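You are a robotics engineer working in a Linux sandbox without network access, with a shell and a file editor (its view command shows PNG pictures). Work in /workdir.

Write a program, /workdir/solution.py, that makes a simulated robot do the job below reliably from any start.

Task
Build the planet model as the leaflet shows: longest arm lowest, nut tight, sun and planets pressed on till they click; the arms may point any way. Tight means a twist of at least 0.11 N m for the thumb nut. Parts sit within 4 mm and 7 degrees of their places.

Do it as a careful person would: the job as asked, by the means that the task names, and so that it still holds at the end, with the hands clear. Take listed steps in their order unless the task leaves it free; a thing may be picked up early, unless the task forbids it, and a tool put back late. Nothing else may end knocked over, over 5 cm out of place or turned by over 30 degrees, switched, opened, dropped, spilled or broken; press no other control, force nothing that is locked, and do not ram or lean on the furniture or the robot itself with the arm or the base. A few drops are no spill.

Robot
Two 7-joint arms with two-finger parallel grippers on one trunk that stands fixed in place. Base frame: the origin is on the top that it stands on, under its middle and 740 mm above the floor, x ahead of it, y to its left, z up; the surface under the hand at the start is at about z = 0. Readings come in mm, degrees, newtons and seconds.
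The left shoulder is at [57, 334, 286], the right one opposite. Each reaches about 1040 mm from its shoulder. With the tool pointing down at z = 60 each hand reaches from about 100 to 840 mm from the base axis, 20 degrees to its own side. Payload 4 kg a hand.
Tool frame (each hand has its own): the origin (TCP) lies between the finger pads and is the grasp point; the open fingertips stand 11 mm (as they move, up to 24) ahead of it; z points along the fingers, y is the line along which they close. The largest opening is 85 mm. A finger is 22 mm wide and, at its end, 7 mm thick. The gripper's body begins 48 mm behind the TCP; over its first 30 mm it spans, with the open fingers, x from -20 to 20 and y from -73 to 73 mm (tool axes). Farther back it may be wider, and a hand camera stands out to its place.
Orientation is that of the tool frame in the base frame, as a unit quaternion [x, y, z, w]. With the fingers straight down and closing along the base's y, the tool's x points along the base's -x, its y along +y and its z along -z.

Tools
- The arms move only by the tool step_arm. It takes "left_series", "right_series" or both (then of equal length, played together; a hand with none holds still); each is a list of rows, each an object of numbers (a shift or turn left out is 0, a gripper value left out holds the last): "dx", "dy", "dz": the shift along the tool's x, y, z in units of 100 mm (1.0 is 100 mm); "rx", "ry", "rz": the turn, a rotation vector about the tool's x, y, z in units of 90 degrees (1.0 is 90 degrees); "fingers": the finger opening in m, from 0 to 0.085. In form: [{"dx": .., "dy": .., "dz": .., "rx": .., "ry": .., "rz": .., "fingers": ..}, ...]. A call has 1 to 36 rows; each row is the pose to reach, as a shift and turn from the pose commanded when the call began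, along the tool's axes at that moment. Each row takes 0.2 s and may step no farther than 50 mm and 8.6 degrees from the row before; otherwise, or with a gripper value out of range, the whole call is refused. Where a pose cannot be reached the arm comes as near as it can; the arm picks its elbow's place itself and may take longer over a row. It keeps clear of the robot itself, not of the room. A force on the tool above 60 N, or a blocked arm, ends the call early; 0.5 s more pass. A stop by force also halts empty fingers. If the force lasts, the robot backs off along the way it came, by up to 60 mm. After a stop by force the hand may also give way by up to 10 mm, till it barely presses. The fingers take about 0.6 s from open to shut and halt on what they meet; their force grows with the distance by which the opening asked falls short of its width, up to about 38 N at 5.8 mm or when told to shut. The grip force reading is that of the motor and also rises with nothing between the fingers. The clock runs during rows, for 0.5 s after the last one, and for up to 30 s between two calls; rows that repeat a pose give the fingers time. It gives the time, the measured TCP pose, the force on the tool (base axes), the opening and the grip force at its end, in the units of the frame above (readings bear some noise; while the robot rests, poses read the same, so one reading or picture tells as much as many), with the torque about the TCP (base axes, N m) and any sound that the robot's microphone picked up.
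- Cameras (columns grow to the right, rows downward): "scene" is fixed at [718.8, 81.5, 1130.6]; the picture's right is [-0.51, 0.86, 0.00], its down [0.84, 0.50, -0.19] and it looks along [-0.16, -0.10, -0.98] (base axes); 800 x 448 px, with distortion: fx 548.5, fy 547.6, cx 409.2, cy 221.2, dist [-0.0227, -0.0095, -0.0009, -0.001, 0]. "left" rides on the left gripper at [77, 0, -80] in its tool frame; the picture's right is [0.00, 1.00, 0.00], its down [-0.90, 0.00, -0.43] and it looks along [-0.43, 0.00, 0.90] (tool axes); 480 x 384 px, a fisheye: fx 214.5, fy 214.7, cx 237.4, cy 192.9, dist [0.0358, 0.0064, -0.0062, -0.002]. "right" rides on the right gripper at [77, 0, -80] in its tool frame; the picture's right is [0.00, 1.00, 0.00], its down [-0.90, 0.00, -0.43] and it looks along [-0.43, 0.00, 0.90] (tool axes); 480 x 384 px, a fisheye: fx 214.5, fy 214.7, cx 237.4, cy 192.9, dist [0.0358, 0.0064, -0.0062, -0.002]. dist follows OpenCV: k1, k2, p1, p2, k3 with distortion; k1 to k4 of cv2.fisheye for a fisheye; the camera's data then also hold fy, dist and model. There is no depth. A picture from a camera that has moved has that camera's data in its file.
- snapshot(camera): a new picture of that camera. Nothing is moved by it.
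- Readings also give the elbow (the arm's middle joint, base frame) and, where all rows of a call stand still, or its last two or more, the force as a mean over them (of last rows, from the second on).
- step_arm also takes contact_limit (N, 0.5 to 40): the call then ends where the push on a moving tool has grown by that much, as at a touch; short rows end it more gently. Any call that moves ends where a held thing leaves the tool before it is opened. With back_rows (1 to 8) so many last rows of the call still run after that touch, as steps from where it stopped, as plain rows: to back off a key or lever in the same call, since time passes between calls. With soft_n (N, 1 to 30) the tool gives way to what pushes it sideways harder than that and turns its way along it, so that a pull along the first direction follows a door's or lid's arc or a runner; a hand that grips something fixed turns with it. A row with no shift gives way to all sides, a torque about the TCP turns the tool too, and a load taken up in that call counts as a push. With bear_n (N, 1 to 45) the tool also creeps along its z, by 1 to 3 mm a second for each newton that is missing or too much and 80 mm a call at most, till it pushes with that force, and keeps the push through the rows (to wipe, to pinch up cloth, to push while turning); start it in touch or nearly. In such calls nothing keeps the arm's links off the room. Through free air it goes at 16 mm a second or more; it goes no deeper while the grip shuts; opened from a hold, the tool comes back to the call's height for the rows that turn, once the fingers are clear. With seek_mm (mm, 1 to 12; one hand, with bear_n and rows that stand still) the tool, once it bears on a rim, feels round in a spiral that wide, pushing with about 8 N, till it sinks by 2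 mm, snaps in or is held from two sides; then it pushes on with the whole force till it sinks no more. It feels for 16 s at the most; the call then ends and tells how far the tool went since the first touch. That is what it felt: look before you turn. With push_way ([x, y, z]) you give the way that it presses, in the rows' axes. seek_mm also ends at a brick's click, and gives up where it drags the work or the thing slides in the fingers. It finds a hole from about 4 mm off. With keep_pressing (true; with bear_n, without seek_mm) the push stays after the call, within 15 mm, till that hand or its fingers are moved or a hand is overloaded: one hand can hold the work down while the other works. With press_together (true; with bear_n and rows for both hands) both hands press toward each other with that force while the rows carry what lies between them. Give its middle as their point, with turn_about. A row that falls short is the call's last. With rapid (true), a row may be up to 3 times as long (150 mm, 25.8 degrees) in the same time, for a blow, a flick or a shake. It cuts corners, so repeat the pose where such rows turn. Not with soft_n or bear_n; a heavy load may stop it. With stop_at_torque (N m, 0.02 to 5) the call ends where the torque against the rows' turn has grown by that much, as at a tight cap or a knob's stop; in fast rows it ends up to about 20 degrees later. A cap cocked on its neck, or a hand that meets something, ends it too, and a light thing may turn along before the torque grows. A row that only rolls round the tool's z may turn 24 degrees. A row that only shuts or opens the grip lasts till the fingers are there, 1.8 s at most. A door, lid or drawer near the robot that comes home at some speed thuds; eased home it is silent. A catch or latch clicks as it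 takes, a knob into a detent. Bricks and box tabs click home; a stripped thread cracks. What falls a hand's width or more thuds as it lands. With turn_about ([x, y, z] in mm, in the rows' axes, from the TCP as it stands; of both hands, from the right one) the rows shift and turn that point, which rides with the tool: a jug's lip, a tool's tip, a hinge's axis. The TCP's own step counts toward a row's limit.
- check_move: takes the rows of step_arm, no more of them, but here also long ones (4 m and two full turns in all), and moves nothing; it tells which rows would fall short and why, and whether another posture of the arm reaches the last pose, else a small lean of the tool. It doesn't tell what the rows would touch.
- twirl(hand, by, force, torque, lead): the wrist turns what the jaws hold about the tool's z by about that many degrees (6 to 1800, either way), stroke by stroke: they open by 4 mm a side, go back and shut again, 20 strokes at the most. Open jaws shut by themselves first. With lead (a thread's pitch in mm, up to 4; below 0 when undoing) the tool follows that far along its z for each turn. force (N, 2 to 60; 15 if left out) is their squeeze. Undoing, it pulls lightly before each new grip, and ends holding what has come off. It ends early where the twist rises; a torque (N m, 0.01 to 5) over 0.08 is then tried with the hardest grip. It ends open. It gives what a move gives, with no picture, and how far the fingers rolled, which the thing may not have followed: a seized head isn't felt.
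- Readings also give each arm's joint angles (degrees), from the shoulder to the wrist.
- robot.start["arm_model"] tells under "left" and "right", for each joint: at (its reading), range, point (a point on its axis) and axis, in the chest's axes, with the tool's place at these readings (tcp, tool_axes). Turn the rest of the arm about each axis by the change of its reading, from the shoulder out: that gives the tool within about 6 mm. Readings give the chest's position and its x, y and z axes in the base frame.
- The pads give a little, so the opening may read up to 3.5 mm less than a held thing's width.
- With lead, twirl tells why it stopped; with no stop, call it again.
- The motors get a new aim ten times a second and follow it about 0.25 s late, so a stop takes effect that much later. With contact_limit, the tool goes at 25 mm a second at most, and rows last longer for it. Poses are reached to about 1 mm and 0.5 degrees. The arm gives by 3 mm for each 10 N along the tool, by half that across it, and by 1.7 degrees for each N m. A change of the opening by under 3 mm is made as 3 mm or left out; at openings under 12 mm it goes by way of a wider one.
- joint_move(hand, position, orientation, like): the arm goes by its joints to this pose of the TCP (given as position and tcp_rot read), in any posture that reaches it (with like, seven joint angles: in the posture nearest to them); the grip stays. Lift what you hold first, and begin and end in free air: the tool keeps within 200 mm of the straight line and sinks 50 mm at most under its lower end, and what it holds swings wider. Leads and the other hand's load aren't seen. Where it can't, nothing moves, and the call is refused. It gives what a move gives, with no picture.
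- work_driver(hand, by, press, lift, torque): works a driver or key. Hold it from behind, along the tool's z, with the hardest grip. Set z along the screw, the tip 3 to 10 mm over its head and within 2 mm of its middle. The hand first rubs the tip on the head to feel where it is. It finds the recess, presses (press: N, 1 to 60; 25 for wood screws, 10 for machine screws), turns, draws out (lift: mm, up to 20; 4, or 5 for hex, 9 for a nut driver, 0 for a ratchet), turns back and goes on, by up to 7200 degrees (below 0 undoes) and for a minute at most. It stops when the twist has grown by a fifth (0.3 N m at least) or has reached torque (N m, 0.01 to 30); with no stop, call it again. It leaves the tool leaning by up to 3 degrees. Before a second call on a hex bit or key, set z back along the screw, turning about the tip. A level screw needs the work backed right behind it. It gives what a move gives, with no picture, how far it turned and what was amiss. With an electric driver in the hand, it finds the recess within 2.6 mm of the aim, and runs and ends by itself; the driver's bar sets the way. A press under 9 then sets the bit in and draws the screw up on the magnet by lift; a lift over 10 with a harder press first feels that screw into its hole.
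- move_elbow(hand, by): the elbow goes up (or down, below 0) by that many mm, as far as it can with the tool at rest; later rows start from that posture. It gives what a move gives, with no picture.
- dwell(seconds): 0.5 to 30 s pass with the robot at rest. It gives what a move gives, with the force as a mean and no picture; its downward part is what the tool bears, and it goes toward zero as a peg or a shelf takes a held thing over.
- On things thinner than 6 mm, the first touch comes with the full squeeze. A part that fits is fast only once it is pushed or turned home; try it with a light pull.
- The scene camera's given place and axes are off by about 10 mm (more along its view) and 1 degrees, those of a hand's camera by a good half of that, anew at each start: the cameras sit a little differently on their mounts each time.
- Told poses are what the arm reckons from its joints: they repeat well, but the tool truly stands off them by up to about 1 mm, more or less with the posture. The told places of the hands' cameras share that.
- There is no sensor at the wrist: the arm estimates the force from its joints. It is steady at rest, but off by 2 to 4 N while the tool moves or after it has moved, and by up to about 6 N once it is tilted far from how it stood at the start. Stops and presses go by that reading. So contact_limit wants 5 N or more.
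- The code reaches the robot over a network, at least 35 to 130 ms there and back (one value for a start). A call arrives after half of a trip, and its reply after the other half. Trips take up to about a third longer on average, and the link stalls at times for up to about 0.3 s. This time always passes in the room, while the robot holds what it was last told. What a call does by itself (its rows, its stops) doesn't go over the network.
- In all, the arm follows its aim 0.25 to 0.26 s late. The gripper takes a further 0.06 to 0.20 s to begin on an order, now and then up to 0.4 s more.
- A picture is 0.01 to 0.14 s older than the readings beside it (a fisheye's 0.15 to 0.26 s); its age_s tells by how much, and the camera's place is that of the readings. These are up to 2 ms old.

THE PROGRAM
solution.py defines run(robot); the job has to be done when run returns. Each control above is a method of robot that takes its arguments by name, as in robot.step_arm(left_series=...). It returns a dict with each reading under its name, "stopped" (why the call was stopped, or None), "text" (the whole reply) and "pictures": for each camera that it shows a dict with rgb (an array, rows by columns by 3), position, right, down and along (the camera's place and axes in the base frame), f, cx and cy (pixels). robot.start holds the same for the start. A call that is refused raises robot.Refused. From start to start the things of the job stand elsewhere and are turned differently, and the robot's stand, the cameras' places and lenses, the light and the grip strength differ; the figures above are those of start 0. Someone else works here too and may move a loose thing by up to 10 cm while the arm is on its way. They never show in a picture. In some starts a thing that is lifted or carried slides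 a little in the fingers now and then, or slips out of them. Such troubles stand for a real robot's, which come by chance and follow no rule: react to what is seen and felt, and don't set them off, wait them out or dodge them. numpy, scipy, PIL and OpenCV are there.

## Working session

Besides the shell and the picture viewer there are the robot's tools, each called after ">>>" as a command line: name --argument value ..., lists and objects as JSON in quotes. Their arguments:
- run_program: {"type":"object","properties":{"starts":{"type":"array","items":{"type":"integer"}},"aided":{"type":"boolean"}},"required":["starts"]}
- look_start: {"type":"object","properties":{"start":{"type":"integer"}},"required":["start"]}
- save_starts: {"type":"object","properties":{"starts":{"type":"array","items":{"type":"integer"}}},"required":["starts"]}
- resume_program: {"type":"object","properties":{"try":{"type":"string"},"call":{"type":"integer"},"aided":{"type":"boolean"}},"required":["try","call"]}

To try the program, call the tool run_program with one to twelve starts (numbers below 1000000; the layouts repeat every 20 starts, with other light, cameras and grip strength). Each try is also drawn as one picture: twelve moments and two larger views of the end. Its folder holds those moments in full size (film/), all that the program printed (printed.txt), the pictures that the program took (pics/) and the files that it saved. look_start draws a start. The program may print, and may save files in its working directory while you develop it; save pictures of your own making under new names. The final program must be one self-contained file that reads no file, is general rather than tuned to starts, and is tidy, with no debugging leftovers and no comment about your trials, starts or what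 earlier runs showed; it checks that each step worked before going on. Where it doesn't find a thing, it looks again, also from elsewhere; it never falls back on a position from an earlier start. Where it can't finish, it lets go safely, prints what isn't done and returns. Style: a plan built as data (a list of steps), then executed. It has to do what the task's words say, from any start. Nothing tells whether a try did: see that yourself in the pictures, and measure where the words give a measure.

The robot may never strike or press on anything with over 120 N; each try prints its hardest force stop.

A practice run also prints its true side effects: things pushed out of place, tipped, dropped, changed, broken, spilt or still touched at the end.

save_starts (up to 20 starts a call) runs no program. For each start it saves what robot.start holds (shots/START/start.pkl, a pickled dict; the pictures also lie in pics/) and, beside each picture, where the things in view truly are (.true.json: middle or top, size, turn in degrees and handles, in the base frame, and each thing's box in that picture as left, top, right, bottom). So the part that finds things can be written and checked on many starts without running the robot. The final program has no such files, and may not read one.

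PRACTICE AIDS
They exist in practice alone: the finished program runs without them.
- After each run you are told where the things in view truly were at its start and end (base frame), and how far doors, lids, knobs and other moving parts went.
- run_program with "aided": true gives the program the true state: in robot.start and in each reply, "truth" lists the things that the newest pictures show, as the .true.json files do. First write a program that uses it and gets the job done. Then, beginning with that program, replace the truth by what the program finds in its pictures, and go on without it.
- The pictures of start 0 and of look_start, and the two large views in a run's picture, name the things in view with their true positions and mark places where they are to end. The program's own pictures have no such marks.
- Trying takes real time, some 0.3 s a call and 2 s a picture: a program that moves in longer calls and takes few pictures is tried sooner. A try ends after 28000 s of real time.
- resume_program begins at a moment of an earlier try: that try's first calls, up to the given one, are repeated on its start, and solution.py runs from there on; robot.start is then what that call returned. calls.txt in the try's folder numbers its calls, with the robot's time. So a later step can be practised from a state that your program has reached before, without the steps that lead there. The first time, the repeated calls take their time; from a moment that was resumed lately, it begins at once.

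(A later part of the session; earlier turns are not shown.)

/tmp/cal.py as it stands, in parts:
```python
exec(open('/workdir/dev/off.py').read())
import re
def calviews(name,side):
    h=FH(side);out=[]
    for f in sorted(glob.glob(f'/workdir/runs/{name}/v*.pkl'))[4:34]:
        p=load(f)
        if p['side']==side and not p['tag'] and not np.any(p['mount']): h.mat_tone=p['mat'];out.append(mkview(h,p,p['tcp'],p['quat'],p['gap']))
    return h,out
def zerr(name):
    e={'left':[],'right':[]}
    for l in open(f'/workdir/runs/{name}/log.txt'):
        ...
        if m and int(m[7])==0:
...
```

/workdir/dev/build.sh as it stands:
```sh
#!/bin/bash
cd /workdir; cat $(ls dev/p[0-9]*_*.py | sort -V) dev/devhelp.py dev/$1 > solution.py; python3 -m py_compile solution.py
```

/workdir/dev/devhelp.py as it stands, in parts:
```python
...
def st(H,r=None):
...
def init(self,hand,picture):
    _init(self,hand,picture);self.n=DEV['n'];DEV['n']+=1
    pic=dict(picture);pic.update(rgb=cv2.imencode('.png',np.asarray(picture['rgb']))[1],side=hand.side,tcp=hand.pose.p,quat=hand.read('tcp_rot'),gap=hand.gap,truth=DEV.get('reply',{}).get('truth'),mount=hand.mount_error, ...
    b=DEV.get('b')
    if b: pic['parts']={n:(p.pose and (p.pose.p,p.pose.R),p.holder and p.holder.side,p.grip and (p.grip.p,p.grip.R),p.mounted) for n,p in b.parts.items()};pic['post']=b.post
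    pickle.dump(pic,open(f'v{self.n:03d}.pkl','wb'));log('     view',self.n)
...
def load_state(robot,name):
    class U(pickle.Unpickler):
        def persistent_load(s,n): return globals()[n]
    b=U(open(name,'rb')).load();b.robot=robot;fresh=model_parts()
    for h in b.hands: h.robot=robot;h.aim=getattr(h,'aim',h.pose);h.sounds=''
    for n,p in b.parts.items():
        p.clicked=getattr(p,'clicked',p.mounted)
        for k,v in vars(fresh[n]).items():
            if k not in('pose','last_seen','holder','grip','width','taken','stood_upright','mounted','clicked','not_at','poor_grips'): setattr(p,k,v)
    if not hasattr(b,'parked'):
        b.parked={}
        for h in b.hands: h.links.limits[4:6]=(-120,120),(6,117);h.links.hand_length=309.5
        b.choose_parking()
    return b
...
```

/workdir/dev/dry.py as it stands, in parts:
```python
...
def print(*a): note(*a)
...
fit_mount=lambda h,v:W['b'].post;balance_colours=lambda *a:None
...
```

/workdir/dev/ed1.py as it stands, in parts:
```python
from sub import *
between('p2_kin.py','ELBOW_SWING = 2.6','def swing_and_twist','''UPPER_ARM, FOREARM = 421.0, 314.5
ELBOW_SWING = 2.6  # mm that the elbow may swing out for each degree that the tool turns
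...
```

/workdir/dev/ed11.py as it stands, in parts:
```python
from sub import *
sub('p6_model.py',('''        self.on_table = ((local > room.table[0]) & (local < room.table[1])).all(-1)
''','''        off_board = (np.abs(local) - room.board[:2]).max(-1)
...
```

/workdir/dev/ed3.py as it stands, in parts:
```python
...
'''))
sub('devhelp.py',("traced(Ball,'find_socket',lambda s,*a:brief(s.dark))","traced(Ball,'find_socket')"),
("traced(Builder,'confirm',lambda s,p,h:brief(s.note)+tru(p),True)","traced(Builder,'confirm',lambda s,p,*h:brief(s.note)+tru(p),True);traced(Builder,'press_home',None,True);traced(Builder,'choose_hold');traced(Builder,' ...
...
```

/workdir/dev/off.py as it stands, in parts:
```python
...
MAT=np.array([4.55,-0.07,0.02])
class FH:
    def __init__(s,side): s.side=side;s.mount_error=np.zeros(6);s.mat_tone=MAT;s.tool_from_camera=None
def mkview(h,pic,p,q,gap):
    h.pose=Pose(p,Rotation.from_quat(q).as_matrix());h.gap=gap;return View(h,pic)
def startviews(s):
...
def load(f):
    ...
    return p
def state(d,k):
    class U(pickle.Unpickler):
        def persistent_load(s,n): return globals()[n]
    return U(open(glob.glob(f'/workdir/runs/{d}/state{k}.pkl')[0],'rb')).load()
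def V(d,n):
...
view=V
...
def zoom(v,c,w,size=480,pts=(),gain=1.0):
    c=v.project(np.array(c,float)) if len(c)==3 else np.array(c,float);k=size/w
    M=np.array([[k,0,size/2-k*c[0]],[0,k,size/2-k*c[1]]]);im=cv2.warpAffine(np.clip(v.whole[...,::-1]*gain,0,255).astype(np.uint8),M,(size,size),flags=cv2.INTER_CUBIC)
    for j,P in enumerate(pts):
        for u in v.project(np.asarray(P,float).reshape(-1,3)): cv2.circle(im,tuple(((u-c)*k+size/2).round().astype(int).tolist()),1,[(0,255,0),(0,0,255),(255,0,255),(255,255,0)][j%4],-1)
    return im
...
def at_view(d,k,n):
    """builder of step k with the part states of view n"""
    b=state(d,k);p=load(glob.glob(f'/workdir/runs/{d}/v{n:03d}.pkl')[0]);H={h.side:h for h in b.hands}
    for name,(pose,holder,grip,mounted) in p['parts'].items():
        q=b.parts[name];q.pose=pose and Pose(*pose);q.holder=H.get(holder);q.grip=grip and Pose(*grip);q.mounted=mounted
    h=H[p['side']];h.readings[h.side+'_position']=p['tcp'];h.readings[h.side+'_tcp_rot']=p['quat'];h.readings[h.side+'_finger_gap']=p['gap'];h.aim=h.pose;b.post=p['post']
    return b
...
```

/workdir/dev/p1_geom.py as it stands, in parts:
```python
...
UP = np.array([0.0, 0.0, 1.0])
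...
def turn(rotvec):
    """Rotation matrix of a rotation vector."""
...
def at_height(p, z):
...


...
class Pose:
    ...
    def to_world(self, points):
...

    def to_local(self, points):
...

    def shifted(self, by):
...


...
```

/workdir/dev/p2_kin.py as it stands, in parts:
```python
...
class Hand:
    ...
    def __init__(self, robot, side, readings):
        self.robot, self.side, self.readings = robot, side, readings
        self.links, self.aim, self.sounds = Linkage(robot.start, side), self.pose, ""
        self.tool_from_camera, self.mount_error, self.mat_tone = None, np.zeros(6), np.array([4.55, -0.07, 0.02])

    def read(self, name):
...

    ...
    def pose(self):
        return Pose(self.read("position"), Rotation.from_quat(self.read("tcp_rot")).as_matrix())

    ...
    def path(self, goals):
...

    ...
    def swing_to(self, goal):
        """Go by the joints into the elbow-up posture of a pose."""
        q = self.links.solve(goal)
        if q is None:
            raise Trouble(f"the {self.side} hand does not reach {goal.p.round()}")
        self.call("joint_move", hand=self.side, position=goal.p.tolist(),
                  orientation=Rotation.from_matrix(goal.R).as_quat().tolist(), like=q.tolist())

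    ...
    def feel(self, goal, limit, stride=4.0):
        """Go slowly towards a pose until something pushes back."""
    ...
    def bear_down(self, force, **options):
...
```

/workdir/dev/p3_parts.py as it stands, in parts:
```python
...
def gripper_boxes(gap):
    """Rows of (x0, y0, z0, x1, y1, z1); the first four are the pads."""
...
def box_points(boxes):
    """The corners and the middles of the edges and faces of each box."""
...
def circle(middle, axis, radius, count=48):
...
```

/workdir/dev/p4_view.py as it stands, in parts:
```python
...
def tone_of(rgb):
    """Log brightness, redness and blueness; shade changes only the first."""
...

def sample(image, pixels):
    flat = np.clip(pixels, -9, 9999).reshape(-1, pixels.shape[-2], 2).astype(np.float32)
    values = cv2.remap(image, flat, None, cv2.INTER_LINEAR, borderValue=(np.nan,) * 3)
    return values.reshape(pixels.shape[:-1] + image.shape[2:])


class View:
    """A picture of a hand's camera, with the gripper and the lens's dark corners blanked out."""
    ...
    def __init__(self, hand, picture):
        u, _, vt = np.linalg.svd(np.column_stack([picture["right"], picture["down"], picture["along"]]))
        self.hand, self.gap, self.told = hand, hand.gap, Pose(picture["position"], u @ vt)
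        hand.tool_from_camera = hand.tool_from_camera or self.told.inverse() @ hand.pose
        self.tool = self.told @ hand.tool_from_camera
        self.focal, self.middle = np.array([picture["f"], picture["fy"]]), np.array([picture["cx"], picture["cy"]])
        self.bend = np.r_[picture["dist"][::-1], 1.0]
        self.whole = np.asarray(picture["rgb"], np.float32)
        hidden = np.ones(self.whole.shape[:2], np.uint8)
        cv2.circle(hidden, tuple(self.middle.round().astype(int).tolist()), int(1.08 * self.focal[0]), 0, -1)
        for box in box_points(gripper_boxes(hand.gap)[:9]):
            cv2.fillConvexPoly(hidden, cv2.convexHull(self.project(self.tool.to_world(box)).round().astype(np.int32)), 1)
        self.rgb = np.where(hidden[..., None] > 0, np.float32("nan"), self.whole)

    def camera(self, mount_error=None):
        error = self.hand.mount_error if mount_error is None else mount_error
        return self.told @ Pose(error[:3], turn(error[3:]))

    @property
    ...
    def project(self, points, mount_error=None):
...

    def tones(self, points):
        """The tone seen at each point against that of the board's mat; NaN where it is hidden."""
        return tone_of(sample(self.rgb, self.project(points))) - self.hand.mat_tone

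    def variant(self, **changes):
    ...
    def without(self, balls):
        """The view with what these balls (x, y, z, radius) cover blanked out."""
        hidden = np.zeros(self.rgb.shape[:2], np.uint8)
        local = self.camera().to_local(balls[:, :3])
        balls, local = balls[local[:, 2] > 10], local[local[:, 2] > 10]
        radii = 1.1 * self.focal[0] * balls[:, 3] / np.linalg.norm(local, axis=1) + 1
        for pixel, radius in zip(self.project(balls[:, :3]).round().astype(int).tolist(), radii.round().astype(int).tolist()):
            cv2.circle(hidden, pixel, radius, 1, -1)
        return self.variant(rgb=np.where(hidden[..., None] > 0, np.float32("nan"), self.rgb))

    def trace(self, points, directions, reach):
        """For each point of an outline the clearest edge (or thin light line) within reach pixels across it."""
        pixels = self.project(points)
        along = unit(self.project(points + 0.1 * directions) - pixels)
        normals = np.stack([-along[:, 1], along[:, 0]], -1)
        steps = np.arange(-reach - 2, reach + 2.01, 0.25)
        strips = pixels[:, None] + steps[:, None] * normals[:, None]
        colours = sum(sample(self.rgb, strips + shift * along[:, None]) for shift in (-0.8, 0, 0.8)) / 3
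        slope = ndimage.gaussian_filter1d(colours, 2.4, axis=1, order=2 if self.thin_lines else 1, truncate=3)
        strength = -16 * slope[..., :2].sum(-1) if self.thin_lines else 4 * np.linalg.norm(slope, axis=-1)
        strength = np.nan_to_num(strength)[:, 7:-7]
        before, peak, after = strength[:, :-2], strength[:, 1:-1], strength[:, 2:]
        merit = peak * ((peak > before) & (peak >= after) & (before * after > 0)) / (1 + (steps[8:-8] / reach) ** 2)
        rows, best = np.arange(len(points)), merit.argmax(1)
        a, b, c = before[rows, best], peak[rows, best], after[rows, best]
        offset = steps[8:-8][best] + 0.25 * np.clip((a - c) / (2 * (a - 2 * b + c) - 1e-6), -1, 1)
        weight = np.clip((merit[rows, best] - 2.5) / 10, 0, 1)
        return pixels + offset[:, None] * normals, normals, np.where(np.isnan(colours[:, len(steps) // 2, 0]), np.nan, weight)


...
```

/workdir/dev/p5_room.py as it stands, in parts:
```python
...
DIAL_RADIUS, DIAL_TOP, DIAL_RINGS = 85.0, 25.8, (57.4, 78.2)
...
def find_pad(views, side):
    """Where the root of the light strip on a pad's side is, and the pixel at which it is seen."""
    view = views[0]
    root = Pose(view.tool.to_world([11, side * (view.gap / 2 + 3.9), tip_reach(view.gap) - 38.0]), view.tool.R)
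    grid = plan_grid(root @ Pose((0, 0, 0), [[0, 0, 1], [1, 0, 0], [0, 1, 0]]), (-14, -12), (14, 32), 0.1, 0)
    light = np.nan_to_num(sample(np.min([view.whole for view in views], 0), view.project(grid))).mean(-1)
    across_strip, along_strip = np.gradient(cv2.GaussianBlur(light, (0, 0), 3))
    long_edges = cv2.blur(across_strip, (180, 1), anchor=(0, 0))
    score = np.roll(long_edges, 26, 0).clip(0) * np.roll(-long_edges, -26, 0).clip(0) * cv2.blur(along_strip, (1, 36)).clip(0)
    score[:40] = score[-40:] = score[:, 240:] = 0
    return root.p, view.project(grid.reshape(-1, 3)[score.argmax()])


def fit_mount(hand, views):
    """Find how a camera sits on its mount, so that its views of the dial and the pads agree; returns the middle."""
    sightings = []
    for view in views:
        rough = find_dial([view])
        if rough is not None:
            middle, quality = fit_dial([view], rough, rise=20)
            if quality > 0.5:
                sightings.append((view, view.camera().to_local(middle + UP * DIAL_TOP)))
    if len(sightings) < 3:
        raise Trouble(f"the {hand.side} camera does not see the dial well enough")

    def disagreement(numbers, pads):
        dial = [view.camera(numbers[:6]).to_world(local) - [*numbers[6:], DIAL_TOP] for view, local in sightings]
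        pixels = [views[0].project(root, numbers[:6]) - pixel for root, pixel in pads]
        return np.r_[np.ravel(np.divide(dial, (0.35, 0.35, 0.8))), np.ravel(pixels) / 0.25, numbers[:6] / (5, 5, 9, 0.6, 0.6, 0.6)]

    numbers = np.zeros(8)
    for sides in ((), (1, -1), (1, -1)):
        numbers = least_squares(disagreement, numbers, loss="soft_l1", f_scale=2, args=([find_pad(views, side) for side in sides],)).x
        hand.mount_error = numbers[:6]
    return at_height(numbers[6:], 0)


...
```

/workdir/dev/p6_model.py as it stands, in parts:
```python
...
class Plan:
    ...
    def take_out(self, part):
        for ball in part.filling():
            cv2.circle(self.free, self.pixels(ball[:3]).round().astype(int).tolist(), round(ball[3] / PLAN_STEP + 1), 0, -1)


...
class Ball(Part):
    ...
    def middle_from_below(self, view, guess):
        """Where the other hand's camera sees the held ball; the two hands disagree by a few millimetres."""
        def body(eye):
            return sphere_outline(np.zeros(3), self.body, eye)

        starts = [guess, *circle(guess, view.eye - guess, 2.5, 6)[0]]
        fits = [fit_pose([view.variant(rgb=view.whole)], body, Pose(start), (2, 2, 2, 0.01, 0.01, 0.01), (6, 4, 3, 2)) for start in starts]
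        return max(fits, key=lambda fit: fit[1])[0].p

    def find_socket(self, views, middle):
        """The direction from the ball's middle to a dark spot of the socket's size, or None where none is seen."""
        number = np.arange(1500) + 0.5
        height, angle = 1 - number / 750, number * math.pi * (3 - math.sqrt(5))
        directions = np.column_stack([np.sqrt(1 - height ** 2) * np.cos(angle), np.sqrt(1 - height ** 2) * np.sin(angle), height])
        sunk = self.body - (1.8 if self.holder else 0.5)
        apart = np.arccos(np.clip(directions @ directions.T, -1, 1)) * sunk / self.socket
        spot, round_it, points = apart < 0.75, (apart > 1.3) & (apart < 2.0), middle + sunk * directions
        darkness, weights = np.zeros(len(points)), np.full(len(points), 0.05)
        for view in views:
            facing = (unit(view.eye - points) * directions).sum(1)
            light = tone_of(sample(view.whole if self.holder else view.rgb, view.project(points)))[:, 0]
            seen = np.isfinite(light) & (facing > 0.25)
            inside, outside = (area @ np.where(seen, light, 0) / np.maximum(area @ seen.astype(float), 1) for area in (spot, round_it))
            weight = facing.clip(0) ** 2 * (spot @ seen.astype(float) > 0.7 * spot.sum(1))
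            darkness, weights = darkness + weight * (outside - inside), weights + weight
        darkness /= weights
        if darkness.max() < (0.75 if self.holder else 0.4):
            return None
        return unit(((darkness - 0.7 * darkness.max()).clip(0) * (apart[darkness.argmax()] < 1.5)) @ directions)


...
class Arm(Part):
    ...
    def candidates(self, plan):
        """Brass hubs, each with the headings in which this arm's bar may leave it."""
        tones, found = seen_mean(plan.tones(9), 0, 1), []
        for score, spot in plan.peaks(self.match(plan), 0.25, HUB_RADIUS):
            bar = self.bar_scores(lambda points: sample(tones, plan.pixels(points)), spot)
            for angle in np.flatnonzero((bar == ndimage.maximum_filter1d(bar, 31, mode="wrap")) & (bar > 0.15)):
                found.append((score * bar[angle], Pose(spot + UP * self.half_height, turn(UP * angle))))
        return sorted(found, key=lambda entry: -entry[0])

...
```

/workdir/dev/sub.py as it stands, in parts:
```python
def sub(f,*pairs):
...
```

```bash
cd /workdir/dev; mkdir -p old/p033 && cp p*_*.py devhelp.py off.py dry.py old/p033/; cat > /tmp/edA.py <<'EOF'
import sys; sys.path.insert(0,'/workdir/dev')
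from sub import *
sub('p4_view.py',
('''def sample(image, pixels):
    flat = np.clip(pixels, -9, 9999).reshape(-1, pixels.shape[-2], 2).astype(np.float32)
    values = cv2.remap(image, flat, None, cv2.INTER_LINEAR, borderValue=(np.nan,) * 3)
''','''def sample(image, pixels, outside=0):
    flat = np.clip(pixels, -9, 9999).reshape(-1, pixels.shape[-2], 2).astype(np.float32)
    values = cv2.remap(image, flat, None, cv2.INTER_LINEAR, borderValue=(outside,) * 3)
'''),
('''        self.tool = self.told @ hand.tool_from_camera
''',''),
('''        self.whole = np.asarray(picture["rgb"], np.float32)
        hidden = np.ones(self.whole.shape[:2], np.uint8)
        cv2.circle(hidden, tuple(self.middle.round().astype(int).tolist()), int(1.08 * self.focal[0]), 0, -1)
        for box in box_points(gripper_boxes(hand.gap)[:9]):
            cv2.fillConvexPoly(hidden, cv2.convexHull(self.project(self.tool.to_world(box)).round().astype(np.int32)), 1)
        self.rgb = np.where(hidden[..., None] > 0, np.float32("nan"), self.whole)

    def camera(self, mount_error=None):
        error = self.hand.mount_error if mount_error is None else mount_error
        return self.told @ Pose(error[:3], turn(error[3:]))
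''','''        self.rgb = np.ascontiguousarray(picture["rgb"], np.uint8)
        self.shown = np.zeros(self.rgb.shape[:2], np.uint8)
        cv2.circle(self.shown, whole_numbers(self.middle), int(1.08 * self.focal[0]), 255, -1)
        for box in box_points(gripper_boxes(hand.gap)[:9]):
            cv2.fillConvexPoly(self.shown, cv2.convexHull(self.project(self.tool.to_world(box)).round().astype(np.int32)), 0)

    @property
    def tool(self):
        return self.told.shifted(self.hand.offset) @ self.hand.tool_from_camera

    def camera(self, mount_error=None):
        error = self.hand.mount_error if mount_error is None else mount_error
        return self.told.shifted(self.hand.offset) @ Pose(error[:3], turn(error[3:]))
'''),
('''    def tones(self, points):
        """The tone seen at each point against that of the board's mat; NaN where it is hidden."""
        return tone_of(sample(self.rgb, self.project(points))) - self.hand.mat_tone
''','''    def colours(self, pixels):
        """NaN where they are blanked out."""
        return np.where(sample(self.shown, pixels)[..., None] == 255, sample(self.rgb, pixels), np.float32("nan"))

    def tones(self, points):
        """The tone seen at each point against that of the board's mat."""
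        return tone_of(self.colours(self.project(points))) - self.hand.mat_tone
'''),
('''        hidden = np.zeros(self.rgb.shape[:2], np.uint8)
        local = self.camera().to_local(balls[:, :3])
''','''        shown, local = self.shown.copy(), self.camera().to_local(balls[:, :3])
'''),
('''        for pixel, radius in zip(self.project(balls[:, :3]).round().astype(int).tolist(), radii.round().astype(int).tolist()):
            cv2.circle(hidden, pixel, radius, 1, -1)
        return self.variant(rgb=np.where(hidden[..., None] > 0, np.float32("nan"), self.rgb))
''','''        for pixel, radius in zip(whole_numbers(self.project(balls[:, :3])), whole_numbers(radii)):
            cv2.circle(shown, pixel, radius, 0, -1)
        return self.variant(shown=shown)

    def uncovered(self):
        return self.variant(shown=np.full_like(self.shown, 255))
'''),
('sum(sample(self.rgb, strips + shift','sum(self.colours(strips + shift'),
('''def sample(image''','''def whole_numbers(values):
    return np.round(values).astype(int).tolist()


def sample(image'''),
)
sub('p5_room.py',
('light = np.nan_to_num(sample(np.min([view.whole for view in views], 0), view.project(grid))).mean(-1)',
 'light = sample(np.min([view.rgb for view in views], 0).mean(-1, dtype=np.float32), view.project(grid))'),
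('''    """Find how a camera sits on its mount, so that its views of the dial and the pads agree; returns the middle."""''',
 '''    """Find how a camera sits on its mount and how far the hand is off its told height, so that the views of
    the dial and of the pads all agree. Returns the dial's middle."""'''),
('''        dial = [view.camera(numbers[:6]).to_world(local) - [*numbers[6:], DIAL_TOP] for view, local in sightings]
        pixels = [views[0].project(root, numbers[:6]) - pixel for root, pixel in pads]
        return np.r_[np.ravel(np.divide(dial, (0.35, 0.35, 0.8))), np.ravel(pixels) / 0.25, numbers[:6] / (5, 5, 9, 0.6, 0.6, 0.6)]

    numbers = np.zeros(8)
''','''        mount, middle = numbers[:6], numbers[6:]
        dial = [view.camera(mount).to_world(local) - middle - UP * DIAL_TOP for view, local in sightings]
        pixels = [views[0].project(root, mount) - pixel for root, pixel in pads]
        return np.r_[np.ravel(np.divide(dial, (0.35, 0.35, 0.8))), np.ravel(pixels) / 0.25,
                     mount / (5, 5, 9, 0.6, 0.6, 0.6), middle[2] / 1.5]

    numbers = np.zeros(9)
'''),
('''    return at_height(numbers[6:], 0)
''','''    hand.offset, hand.aim = hand.offset - UP * numbers[8], hand.aim.shifted(-UP * numbers[8])
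    return at_height(numbers[6:], 0)
'''),
)
sub('p2_kin.py',
('''        self.robot, self.side, self.readings = robot, side, readings
''','''        self.robot, self.side, self.readings, self.offset = robot, side, readings, np.zeros(3)
'''),
('Pose(self.read("position"), Rotation','Pose(self.read("position") + self.offset, Rotation'),
('position=goal.p.tolist(),','position=(goal.p - self.offset).tolist(),'),
)
sub('p6_model.py',
('view.variant(rgb=view.whole)','view.uncovered()'),
('tone_of(sample(view.whole if self.holder else view.rgb, view.project(points)))[:, 0]','(view.uncovered() if self.holder else view).tones(points)[:, 0]'),
('sample(tones, plan.pixels(points))','sample(tones, plan.pixels(points), np.nan)'),
('self.pixels(ball[:3]).round().astype(int).tolist()','whole_numbers(self.pixels(ball[:3]))'),
)
sub('off.py',
('s.mat_tone=MAT;s.tool_from_camera=None','s.mat_tone=MAT;s.tool_from_camera=None;s.offset=np.zeros(3);s.aim=Pose([0,0,0])'),
('h.pose=Pose(p,Rotation.from_quat(q).as_matrix());h.gap=gap;return View(h,pic)',
 'h.offset=np.array(pic.get("offset",np.zeros(3)));h.pose=Pose(p-h.offset,Rotation.from_quat(q).as_matrix());h.gap=gap;return View(h,pic)'),
('v.whole[...,::-1]*gain','v.rgb[...,::-1]*float(gain)'),
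('''    return U(open(glob.glob(f'/workdir/runs/{d}/state{k}.pkl')[0],'rb')).load()''',
 '''    b=U(open(glob.glob(f'/workdir/runs/{d}/state{k}.pkl')[0],'rb')).load()
    for h in b.hands: h.offset=getattr(h,'offset',np.zeros(3))
    return b'''),
("h.readings[h.side+'_position']=p['tcp']","h.offset=np.array(p.get('offset',np.zeros(3)));h.readings[h.side+'_position']=p['tcp']-h.offset"),
)
sub('devhelp.py',
('mount=hand.mount_error,','mount=hand.mount_error,offset=hand.offset,'),
("for h in b.hands: h.robot=robot;h.aim=getattr","for h in b.hands: h.offset=getattr(h,'offset',np.zeros(3));h.robot=robot;h.aim=getattr"),
)
EOF
python3 /tmp/edA.py && grep -n "whole\b" p*_*.py
cat > /tmp/cal2.py <<'EOF'
exec(open('/tmp/cal.py').read().split("if __name__")[0])
ls=least_squares
for s in (104,106,107,110,112,113,115,117,118,119,102):
    name=f'033_start{s}';Z=zerr(name)
    for side in('left','right'):
        h,VV=calviews(name,side);R=[]
        def least_squares(*a,**k):
            r=ls(*a,**k);R.append(r);return r
        m=fit_mount(h,VV)
        old=load(sorted(glob.glob(f'/workdir/runs/{name}/v*.pkl'))[-1])
        print(s,side[0],len(VV),'mount',h.mount_error.round(1),'offset %.1f'%h.offset[2],'padres',(R[2].fun[-11:-7]*.25).round(1),'loc err before',Z[side])
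EOF
OMP_NUM_THREADS=1 python3 /tmp/cal2.py
```

```text
p6_model.py:316:        """For each whole degree of heading, how much a bar of this arm's colour stands out there."""
p8_skills.py:53:        """Calibrate both cameras, look over the whole table and find every part."""
104 l 7 mount [ 1.4  1.7  1.1 -0.2 -0.3 -0.6] offset 0.3 padres [-0.  -0.1 -0.1  0.2] loc err before None
104 r 7 mount [-4.9 -1.4  4.6  0.   0.4  0.6] offset 0.3 padres [-0.1 -0.1 -0.   0.1] loc err before None
106 l 7 mount [-1.4  1.8 -6.6  0.2  0.3 -0. ] offset 0.2 padres [-0.2 -0.2 -0.1  0.3] loc err before None
106 r 7 mount [ 1.3 -1.1 -0.2  0.6 -0.1 -0.6] offset 0.1 padres [-0.1 -0.1 -0.   0.2] loc err before None
107 l 7 mount [-2.  -0.6 -7.7  0.4  0.7 -0.1] offset -0.1 padres [-0.2 -0.4 -0.1  0.5] loc err before None
107 r 7 mount [ 0.4 -0.5 -7.7 -0.4 -0.1  0.1] offset -0.0 padres [-0. -0. -0.  0.] loc err before None
110 l 7 mount [ 1.2 -0.7 -4.3  0.1 -1.   0. ] offset 0.6 padres [-0.  -0.   0.   0.1] loc err before None
110 r 7 mount [ 3.3 -2.7 -6.1  0.1  0.4  0.2] offset -0.4 padres [-0.   0.1  0.   0. ] loc err before None
112 l 7 mount [-1.1  4.4 -3.7  0.6 -0.4  0.1] offset -3.2 padres [ 0.1  0.2  0.1 -0.1] loc err before None
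112 r 7 mount [ -0.4  -2.4 -10.    0.4   0.1   0.1] offset -0.1 padres [-0.2 -0.3 -0.1  0.4] loc err before None
113 l 7 mount [-0.4 -0.3  0.6 -0.2  0.  -0. ] offset 0.8 padres [-0.1 -0.1 -0.   0.1] loc err before None
113 r 7 mount [ 0.6 -0.7 -6.3 -0.1  0.2  0.3] offset 0.3 padres [-0.2 -0.4 -0.1  0.5] loc err before None
115 l 7 mount [-2.   3.3 -5.8 -0.1  0.5 -0.1] offset -0.4 padres [-0.  -0.1 -0.1  0.1] loc err before None
115 r 7 mount [ 1.5  1.6 -0.1 -0.7 -0.5 -0.5] offset 0.3 padres [-0.  -0.2 -0.1  0.1] loc err before None
117 l 7 mount [-6.6 -4.5  2.6  0.1 -0.1 -0.6] offset -0.2 padres [-0.1 -0.2 -0.1  0.3] loc err before None
117 r 7 mount [-4.4 -3.  -5.1 -0.5  0.5 -0. ] offset -0.1 padres [-0.1 -0.2 -0.1  0.2] loc err before None
118 l 7 mount [-3.7 -0.9 -5.9  0.7  0.6 -0. ] offset 0.1 padres [-0.1 -0.1 -0.1  0.2] loc err before None
118 r 7 mount [ 3.1  0.6 -2.9  0.5 -0.2 -0.4] offset 0.1 padres [-0.  -0.   0.   0.1] loc err before None
119 l 7 mount [-0.9  3.4  8.6 -0.4  0.6  0.2] offset 0.4 padres [-0.1 -0.3 -0.1  0.3] loc err before None
119 r 7 mount [-2.5  1.7  6.5  0.5  0.6 -0.2] offset -0.3 padres [-0.1 -0.3 -0.1  0.3] loc err before None
102 l 7 mount [-8.5  3.3 -3.8  0.3  0.1  0.3] offset 0.4 padres [-0.  0. -0.  0.] loc err before None
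102 r 7 mount [-1.6  4.8  1.2  0.1  0.5  0. ] offset 0.8 padres [-0.1 -0.3 -0.1  0.4] loc err before None
```

```bash
cd /workdir/dev; cat lg.sh; for s in 106 112 115; do echo == $s; grep -n "caught on" ../runs/033_start$s/log.txt | head; n=$(grep -n "caught on" ../runs/033_start$s/log.txt | head -1 | cut -d: -f1); m=$(head -$n ../runs/033_start$s/log.txt | grep -n "> thread_on" | tail -1 | cut -d: -f1); sed -n "$m,$((m+16))p" ../runs/033_start$s/log.txt | cut -c1-230; done; grep -h "STEP [0-7] " ../runs/033_start{106,112,115}/log.txt
```

```text
#!/bin/bash
# lg.sh run from to [full]
f=$(ls -d /workdir/runs/$1/ | head -1)log.txt
awk -v a=${2:-0} -v b=${3:-99999} '$1+0>=a && $1+0<=b' $f | sed -e 's/\[\[.*\]\]//' -e "s/{'[lr][a-z_]*': /{/" -e 's/  */ /g' | if [ -z "$4" ]; then grep -v " #\| view "; else cat; fi | cut -c1-${W:-220}
== 106
361:411 PRINT   Saturn arm caught on the post, 55 mm above its place
384  > thread_on Saturn arm
386       #275 l move_ {'by': 200} p=[ 254.5 -224.    78.9] F=[ 0.2  2.  -1.4] gap=12.0 ['left hand out of reach, approached as far as the arm can: row 1'] [69 50 -3 72  2 58 63] dr8 wall205
390       #276 l step_ {'left_se': 13} p=[434.2  56.1 173.9] F=[ 1.4 -0.5 -1.8] gap=12.0 [] [39 28  6 96 -5 56 69] dr13 wall307
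391      view 52
391   = fit_in_hand Saturn arm v52 -> 0.74 <[46.9 -0.1 20.3] tilt177@6 x@-180> (0.0s)
391   = measure_post  [v52] -> 0.32 [425.55   9.27   0.  ] (0.0s)
392       #279 l step_ {'left_se': 1} p=[433.8  56.9 164.1] F=[ 1.4  0.  -2.2] gap=12.0 [] [38 28  5 97 -6 54 70] dr12 wall305
392       #280 l step_ {'left_se': 2} p=[434.1  56.5 164.4] F=[ 1.4  0.2 -1.8] gap=12.0 [] [38 28  5 97 -6 54 70] dr12 wall305
395     keys {'stopped in row 9 (left hand)': 'the force on the tool changed by as much as was asked; the c'}
395       #281 l step_ {'left_se': 25, 'contact': 7} p=[434.   57.1 135.1] F=[ 1.8  1.9 -0.7] gap=12.0 ['stopped in row 9 (left hand): the force on the tool changed by as much as was asked; the commanded p'] [37 31  4 99 -7 49 71]
397     keys {'stopped in row 6 (left hand)': 'the force on the tool changed by as much as was asked; the c'}
397       #282 l step_ {'left_se': 18, 'contact': 9} p=[434.1  56.8 124. ] F=[0.6 0.7 0.7] gap=12.0 ['stopped in row 6 (left hand): the force on the tool changed by as much as was asked; the commanded p'] [ 37  32   4 100  -6  47 
398     keys {'stopped in row 3 (left hand)': 'the force on the tool changed by as much as was asked; the c'}
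398       #283 l step_ {'left_se': 15, 'contact': 9} p=[434.1  56.8 123.9] F=[0.6 0.3 0.7] gap=12.0 ['stopped in row 3 (left hand): the force on the tool changed by as much as was asked; the commanded p'] [ 37  32   4 100  -6  47 
399       #284 l step_ {'left_se': 15, 'contact': 9} p=[434.1  56.8 123.7] F=[0.2 0.1 0.7] gap=12.0 ['stopped in row 3 (left hand): the force on the tool changed by as much as was asked; the commanded p'] [ 37  32   4 100  -6  47 
400       #285 l step_ {'left_se': 2} p=[433.6  56.5 173. ] F=[ 1.5 -1.6 -1.7] gap=12.0 [] [37 28  4 96 -6 55 69] dr8 wall308
400  > set_down Saturn arm
== 112
236:256 PRINT   Uranus arm caught on the post, 63 mm above its place
228  > thread_on Uranus arm
231       #173 r step_ {'right_s': 9} p=[455.9   5.  178.8] F=[ 1.   1.9 -1.3] gap=12.1 [] [ 22  26 -13 105 -17  32  52] dr30 wall282
232      view 42
232   = fit_in_hand Uranus arm v42 -> 0.75 <[62.6 -0.7 54.1] tilt156@0 x@180> (0.0s)
232   = measure_post  [v42] -> 0.23 [480.82  79.29   0.  ] (0.0s)
233       #176 r step_ {'right_s': 1} p=[456.1   4.4 170. ] F=[ 1.8  1.5 -2.8] gap=12.1 [] [ 22  27 -13 106 -17  31  52] dr31 wall284
234       #177 r step_ {'right_s': 2} p=[457.1   4.  171.4] F=[-0.7  1.7 -1.8] gap=12.1 [] [ 22  27 -13 106 -17  31  52] dr31 wall283
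235       #178 r step_ {'right_s': 2} p=[457.    3.9 170.6] F=[ 0.8  2.4 -2.8] gap=12.1 [] [ 22  27 -13 106 -17  31  52] dr31 wall283
236       #179 r step_ {'right_s': 2} p=[456.9   3.9 171.5] F=[ 2.5  1.9 -0.6] gap=12.1 [] [ 22  27 -13 106 -17  31  52] dr31 wall283
239     keys {'stopped in row 13 (right hand)': 'the force on the tool changed by as much as was asked; the c'}
239       #180 r step_ {'right_s': 27, 'contact': 7} p=[456.2   4.3 128.7] F=[ 2.1  1.2 -0.4] gap=12.1 ['stopped in row 13 (right hand): the force on the tool changed by as much as was asked; the commanded'] [ 20  31 -16 109 -18  
240     keys {'stopped in row 3 (right hand)': 'the force on the tool changed by as much as was asked; the c'}
240       #181 r step_ {'right_s': 17, 'contact': 9} p=[456.3   4.3 128.5] F=[ 0.8  1.3 -0.6] gap=12.1 ['stopped in row 3 (right hand): the force on the tool changed by as much as was asked; the commanded '] [ 20  31 -16 109 -17  
241       #182 r step_ {'right_s': 17, 'contact': 9} p=[456.    4.4 128.2] F=[ 0.4  1.2 -0.4] gap=12.1 ['stopped in row 3 (right hand): the force on the tool changed by as much as was asked; the commanded '] [ 20  31 -16 109 -18  
242       #183 r step_ {'right_s': 17, 'contact': 9} p=[456.3   4.4 128.5] F=[0.4 1.  1.5] gap=12.1 ['stopped in row 3 (right hand): the force on the tool changed by as much as was asked; the commanded '] [ 20  31 -16 109 -17  23 
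244       #184 r step_ {'right_s': 2} p=[457.    4.6 179. ] F=[ 2.9  1.3 -1.8] gap=12.1 [] [ 21  26 -14 105 -16  32  52] dr33 wall279
244  > set_down Uranus arm
== 115
256:290 PRINT   Uranus arm caught on the post, 64 mm above its place
255  > thread_on Uranus arm
259       #186 r step_ {'right_s': 9} p=[456.7   3.1 189.5] F=[-2.9 -0.2 -0.3] gap=11.9 [] [ 14  27 -25 103  -4  34  41] dr58 wall258
260      view 42
260   = fit_in_hand Uranus arm v42 -> 0.68 <[56.6 -0.3 64.1] tilt151@1 x@180> (0.0s)
260   = measure_post  [v42] -> 2.14 [478.8   79.96   0.  ] (0.0s)
261       #189 r step_ {'right_s': 1} p=[453.5   4.6 183.3] F=[ 0.1 -0.1  0.5] gap=11.9 [] [  7  27 -31 109  -9  25  47] dr73 wall236
262      view 43
262   = fit_in_hand Uranus arm v43 -> 0.77 <[56.2 -0.3 64.3] tilt147@-1 x@180> (0.0s)
262   = measure_post  [v43] -> 0.41 [479.15  79.76   0.  ] (0.0s)
263       #192 r step_ {'right_s': 1} p=[454.    1.4 169.9] F=[-0.1 -0.2 -0.1] gap=11.9 [] [ -1  30 -38 113 -13  18  54] dr98 wall210
266     keys {'stopped in row 12 (right hand)': 'the force on the tool changed by as much as was asked; the c'}
266       #193 r step_ {'right_s': 27, 'contact': 7} p=[453.8   1.5 128.9] F=[-1.  -2.8  0.8] gap=11.9 ['stopped in row 12 (right hand): the force on the tool changed by as much as was asked; the commanded'] [  0  36 -37 116 -11  
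267     keys {'stopped in row 3 (right hand)': 'the force on the tool changed by as much as was asked; the c'}
267       #194 r step_ {'right_s': 17, 'contact': 9} p=[453.6   1.5 128.4] F=[-0.8 -0.3  1.6] gap=11.9 ['stopped in row 3 (right hand): the force on the tool changed by as much as was asked; the commanded '] [  0  36 -37 116 -11  
268       #195 r step_ {'right_s': 17, 'contact': 9} p=[453.8   1.4 128.5] F=[-1.4 -0.9  1.9] gap=11.9 ['stopped in row 3 (right hand): the force on the tool changed by as much as was asked; the commanded '] [  0  36 -37 116 -11  
269       #196 r step_ {'right_s': 17, 'contact': 9} p=[454.    1.4 128.2] F=[-1.5  0.3  1.8] gap=11.9 ['stopped in row 3 (right hand): the force on the tool changed by as much as was asked; the commanded '] [  0  36 -37 116 -11  
270       #197 r step_ {'right_s': 2} p=[454.    2.4 177.7] F=[-2.1  0.1 -1.9] gap=11.9 [] [ -1  30 -38 112 -12  19  53] dr98 wall208
148 STEP 0 put the Neptune arm on the post after call 110
263 STEP 1 put the Uranus arm on the post after call 178
361 STEP 2 put the Saturn arm on the post after call 253
453 STEP 3 put the Jupiter arm on the post after call 326
493 STEP 4 put the Mars arm on the post after call 357
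543 STEP 5 put the Earth arm on the post after call 395
627 STEP 6 put the Venus arm on the post after call 455
663 STEP 7 put the Mercury arm on the post after call 486
114 STEP 0 put the Neptune arm on the post after call 93
209 STEP 1 put the Uranus arm on the post after call 153
299 STEP 2 put the Saturn arm on the post after call 225
340 STEP 3 put the Jupiter arm on the post after call 258
400 STEP 4 put the Mars arm on the post after call 311
440 STEP 5 put the Earth arm on the post after call 345
479 STEP 6 put the Venus arm on the post after call 378
538 STEP 7 put the Mercury arm on the post after call 424
116 STEP 0 put the Neptune arm on the post after call 92
227 STEP 1 put the Uranus arm on the post after call 162
335 STEP 2 put the Saturn arm on the post after call 243
387 STEP 3 put the Jupiter arm on the post after call 284
419 STEP 4 put the Mars arm on the post after call 312
564 STEP 5 put the Earth arm on the post after call 424
612 STEP 6 put the Venus arm on the post after call 462
646 STEP 7 put the Mercury arm on the post after call 490
```

```bash
cd /workdir/dev; cat > e8.py <<'EOF'
def resume(robot):
    DEV['t0']=robot.start['t']
    d,k,side=json.load(open('/workdir/dev/resume.json'));b=load_state(robot,f'/workdir/runs/{d}/state{k}.pkl')
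    for h in b.hands: h.readings.update({n:v for n,v in robot.start.items() if n in h.readings})
    h=[h for h in b.hands if h.side==side][0];h.aim=h.pose
    print(st(h))
    r=h.bear_down(6,seek_mm=2);print(st(h),r['t'],r['text'][:600])
    r=h.feel(h.pose.shifted(-UP*70),9);print(st(h,r))
EOF
echo '["033_start106",2,"left"]' > resume.json; ./build.sh e8.py; grep -n "^28[1-4]" ../runs/033_start106/calls.txt | cut -c1-150
```

```text
281:281 394.9 s step_arm
282:282 396.6 s step_arm
283:283 397.7 s step_arm
284:284 398.9 s step_arm
```

>>> resume_program --try "033_start106" --call 283 --aided true

```text
start 106: the program ran to its end; ended at 412 s after 2 calls; force stops 0; side effects: saturn arm is still touched; picture: runs/034_start106/film.png
truly, at the start (base frame, mm): planet model base middle [426.0, 11.0, 74.0], turned 44.0 degrees; planet arm middle [206.0, -108.0, 52.0], turned 45.0 degrees; planet arm middle [271.0, -125.0, 47.0], turned -135.0 degrees; planet arm middle [269.0, -210.0, 43.0], turned 45.0 degrees; planet arm middle [376.0, -184.0, 38.0], turned -135.0 degrees; planet arm middle [252.0, -363.0, 34.0], turned -178.0 degrees; planet arm middle [522.0, 213.0, 29.0], turned -52.0 degrees; planet arm middle [610.0, 358.0, 24.0], turned -61.0 degrees; planet arm middle [621.0, -97.0, 17.0], turned -79.0 degrees; brass collar middle [589.0, -29.0, 14.0], turned -16.0 degrees; model neptune ball middle [715.0, 308.0, 18.0], turned 179.0 degrees; model uranus ball middle [696.0, 83.0, 18.0], turned -123.0 degrees; model saturn ball middle [667.0, 233.0, 20.0], turned -18.0 degrees; model jupiter ball middle [619.0, 100.0, 23.0], turned 18.0 degrees; model mars ball middle [462.0, 383.0, 7.0], turned 83.0 degrees; model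 earth ball middle [531.0, 102.0, 17.0], turned -143.0 degrees
truly, at the end (base frame, mm): planet model base middle [426.0, 11.0, 74.0], turned 44.0 degrees; planet arm middle [473.0, -70.0, 72.0], turned -60.0 degrees; planet arm middle [353.0, -23.0, 76.0], turned -155.0 degrees; planet arm middle [437.0, 79.0, 124.0], turned 82.0 degrees; planet arm middle [376.0, -185.0, 38.0], turned -135.0 degrees; planet arm middle [252.0, -363.0, 34.0], turned -178.0 degrees; planet arm middle [522.0, 213.0, 29.0], turned -52.0 degrees; planet arm middle [610.0, 358.0, 24.0], turned -61.0 degrees; planet arm middle [621.0, -98.0, 17.0], turned -79.0 degrees; brass collar middle [589.0, -29.0, 14.0], turned -16.0 degrees; model neptune ball middle [715.0, 308.0, 18.0], turned 179.0 degrees; model uranus ball middle [696.0, 83.0, 18.0], turned -123.0 degrees; model saturn ball middle [667.0, 233.0, 20.0], turned -18.0 degrees; model jupiter ball middle [619.0, 100.0, 23.0], turned 18.0 degrees; model mars ball middle [462.0, 383.0, 7.0], turned 83.0 degrees; model earth ball middle [531.0, 101.0, 17.0], turned -143.0 degrees
0 p=[434.1  57.  123.9] F=[0.6 0.3 0.7] gap=12.0 
410 p=[432.8  57.6 117.3] F=[1.3 0.  1.3] gap=12.0  410.4 t: 410.4
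left_position: [432.8, 57.6, 117.3]
left_tcp_rot: [-0.657, 0.753, -0.017, -0.031]
left_ft_force: [1.3, 0.0, 1.3]
left_mean force: [0.7, 1.17, 3.97]
left_moment: [0.15, -0.02, 0.0]
left_finger_gap: 12.0
left_finger_force: 42.4
left_joint angles: [35.0, 32.5, 2.3, 100.5, -7.1, 46.4, 69.7]
left_elbow: [248.9, 204.8, 640.0]
right_position: [336.9, -490.1, 439.7]
right_tcp_rot: [0.966, -0.257, 0.001, -0.003]
right_ft_force: [-0.3, -0.7, 0.3]
right_mean force: [-0.31, -0.73, 0.29]
right_moment: [0.28, -0.07, 0.03]
right_finger_gap: 85.2
right_finger_force: 0.1
right_joint angles: [-1.5, 0.4
412 p=[432.7  57.4 116.6] F=[ 1.5 -0.2 -0.3] gap=12.0 ['stopped in row 3 (left hand): the force on the tool changed by as much as was asked; the commanded p']
412 end 2 calls 0 views
```

```bash
cd /workdir; ls runs/034_start106 runs/034_start106/film; cat runs/034_start106/log.txt | cut -c1-900; grep -n "Saturn arm" runs/033_start106/log.txt | cut -c1-220 | head -30
```

```text
runs/034_start106:
calls.txt
film
film.png
log.txt
printed.txt
solution.py

runs/034_start106/film:
00_0s.png
01_29s.png
02_47s.png
03_74s.png
04_89s.png
05_117s.png
06_138s.png
07_198s.png
08_234s.png
09_291s.png
10_340s.png
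11_412s.png
0 PRINT p=[434.1  57.  123.9] F=[0.6 0.3 0.7] gap=12.0 
410     keys {}
410       #1 l step_ {'left_se': 4, 'bear_n': 6, 'push_wa': 3, 'seek_mm': 2} p=[432.8  57.6 117.3] F=[1.3 0.  1.3] gap=12.0 ['the left tool went since the first touch: [-1.5, 0.6, -6.4]', 'stopped in row 4 (left hand): it sank and bears again, or is held from two sides; the commanded pose'] [ 35  32   2 100  -7  46  70] dr6 None
410 PRINT p=[432.8  57.6 117.3] F=[1.3 0.  1.3] gap=12.0  410.4 t: 410.4
left_position: [432.8, 57.6, 117.3]
left_tcp_rot: [-0.657, 0.753, -0.017, -0.031]
left_ft_force: [1.3, 0.0, 1.3]
left_mean force: [0.7, 1.17, 3.97]
left_moment: [0.15, -0.02, 0.0]
left_finger_gap: 12.0
left_finger_force: 42.4
left_joint angles: [35.0, 32.5, 2.3, 100.5, -7.1, 46.4, 69.7]
left_elbow: [248.9, 204.8, 640.0]
right_position: [336.9, -490.1, 439.7]
right_tcp_rot: [0.966, -0.257, 0.001, -0.003]
right_ft_force: [-0.3, -0.7, 0.3]
right_mean force: [-0.31, -0.73, 0.29]
right_moment: [0.28, -0.07, 0.03]
right_finger_gap: 85.2
right_finger_force: 0.1
right_joint angles: [-1.5, 0.4
412     keys {'stopped in row 3 (left hand)': 'the force on the tool changed by as much as was asked; the c'}
412       #2 l step_ {'left_se': 18, 'contact': 9} p=[432.7  57.4 116.6] F=[ 1.5 -0.2 -0.3] gap=12.0 ['stopped in row 3 (left hand): the force on the tool changed by as much as was asked; the commanded p'] [ 35  33   2 100  -7  46  70] dr6 None
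412 PRINT p=[432.7  57.4 116.6] F=[ 1.5 -0.2 -0.3] gap=12.0 ['stopped in row 3 (left hand): the force on the tool changed by as much as was asked; the commanded p']
412 PRINT end 2 calls 0 views
97:148    search Saturn arm scores 0.69 0.11 q 0.86 <[ 222.2 -256.8   13.4] tilt1@-122 x@45>
306:361 STEP 2 put the Saturn arm on the post after call 253
307:361   = is_on  Saturn arm -> False  (0.0s)
308:361  > pick Saturn arm
309:361  > locate Saturn arm
310:361   = choose_grasp  Saturn arm -> [16.49 left <[ 255.4 -224.    34.7] tilt179@58 x@-135> 12.00]  (0.0s)
320:375    search Saturn arm scores 0.77 q 0.78 <[ 221.6 -256.9   13.2] tilt0@-56 x@45>
321:375   = locate  Saturn arm -> [v48 v49] <[ 221.6 -256.9   13.2] tilt0@-56 x@45>true[ 222.7 -256.3   12.5] tilt0 yaw45.0 (0.5s)
322:375   = choose_grasp  Saturn arm -> [10.31 left <[ 255.1 -223.9   33.7] tilt180@124 x@-135> 12.00]  (0.1s)
330:383   = pick  Saturn arm -> None <[47.4 -0.4 20.3] tilt180@47 x@-180>12.0 (0.7s)
332:384   = fit_in_hand Saturn arm v51 -> 0.75 <[46.9 -0.2 20.2] tilt178@8 x@180> (0.0s)
333:384   = best_goal  Saturn arm [[113.73 <[425.5   9.   50.8] tilt0@0 x@0>] [125.20 <[425.5   9.   50.8] tilt0@0 x@4>] [136.88 <[425.5   9.   50.8] tilt0@0 x@8>] [145.48 <[425.5   9.   50.8] tilt0@0 x@12>] [136.20 <[42
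334:384  > thread_on Saturn arm
338:391   = fit_in_hand Saturn arm v52 -> 0.74 <[46.9 -0.1 20.3] tilt177@6 x@-180> (0.0s)
350:400  > set_down Saturn arm
351:400   = choose_grasp  Saturn arm -> [11.67 right <[ 311.3 -141.8   33. ] tilt180@161 x@-14> 12.00]  (0.1s)
360:411   = set_down  Saturn arm -> None <[ 356.4 -152.5   12. ] tilt0@-20 x@166> (0.5s)
361:411 PRINT   Saturn arm caught on the post, 55 mm above its place
363:416   = is_on  Saturn arm -> False  (0.0s)
364:416  > pick Saturn arm
365:416  > locate Saturn arm
366:416   = choose_grasp  Saturn arm -> [10.48 left <[ 310.8 -141.4   32.7] tilt180@160 x@-14> 12.00]  (0.0s)
371:421    search Saturn arm scores 0.74 q 0.80 <[ 356.1 -153.6   13. ] tilt0@53 x@166>
372:421   = locate  Saturn arm -> [v53 v54] <[ 356.1 -153.6   13. ] tilt0@53 x@166>true[ 356.8 -151.7   12.5] tilt0 yaw167.0 (0.3s)
373:421   = choose_grasp  Saturn arm -> [10.29 left <[ 310.4 -142.5   33.5] tilt180@-127 x@-14> 12.00]  (0.1s)
381:430   = pick  Saturn arm -> None <[47.1  0.3 20.5] tilt180@60 x@-180>12.0 (0.5s)
383:431   = fit_in_hand Saturn arm v56 -> 0.70 <[47.   0.2 20.6] tilt178@22 x@-180> (0.0s)
384:431   = best_goal  Saturn arm [[114.05 <[425.6   9.3  50.8] tilt0@0 x@0>] [125.52 <[425.6   9.3  50.8] tilt0@0 x@4>] [137.21 <[425.6   9.3  50.8] tilt0@0 x@8>] [145.18 <[425.6   9.3  50.8] tilt0@0 x@12>] [135.88 <[42
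385:431  > thread_on Saturn arm
390:438   = fit_in_hand Saturn arm v57 -> 0.79 <[47.   0.  20.5] tilt178@23 x@-180> (0.0s)
```

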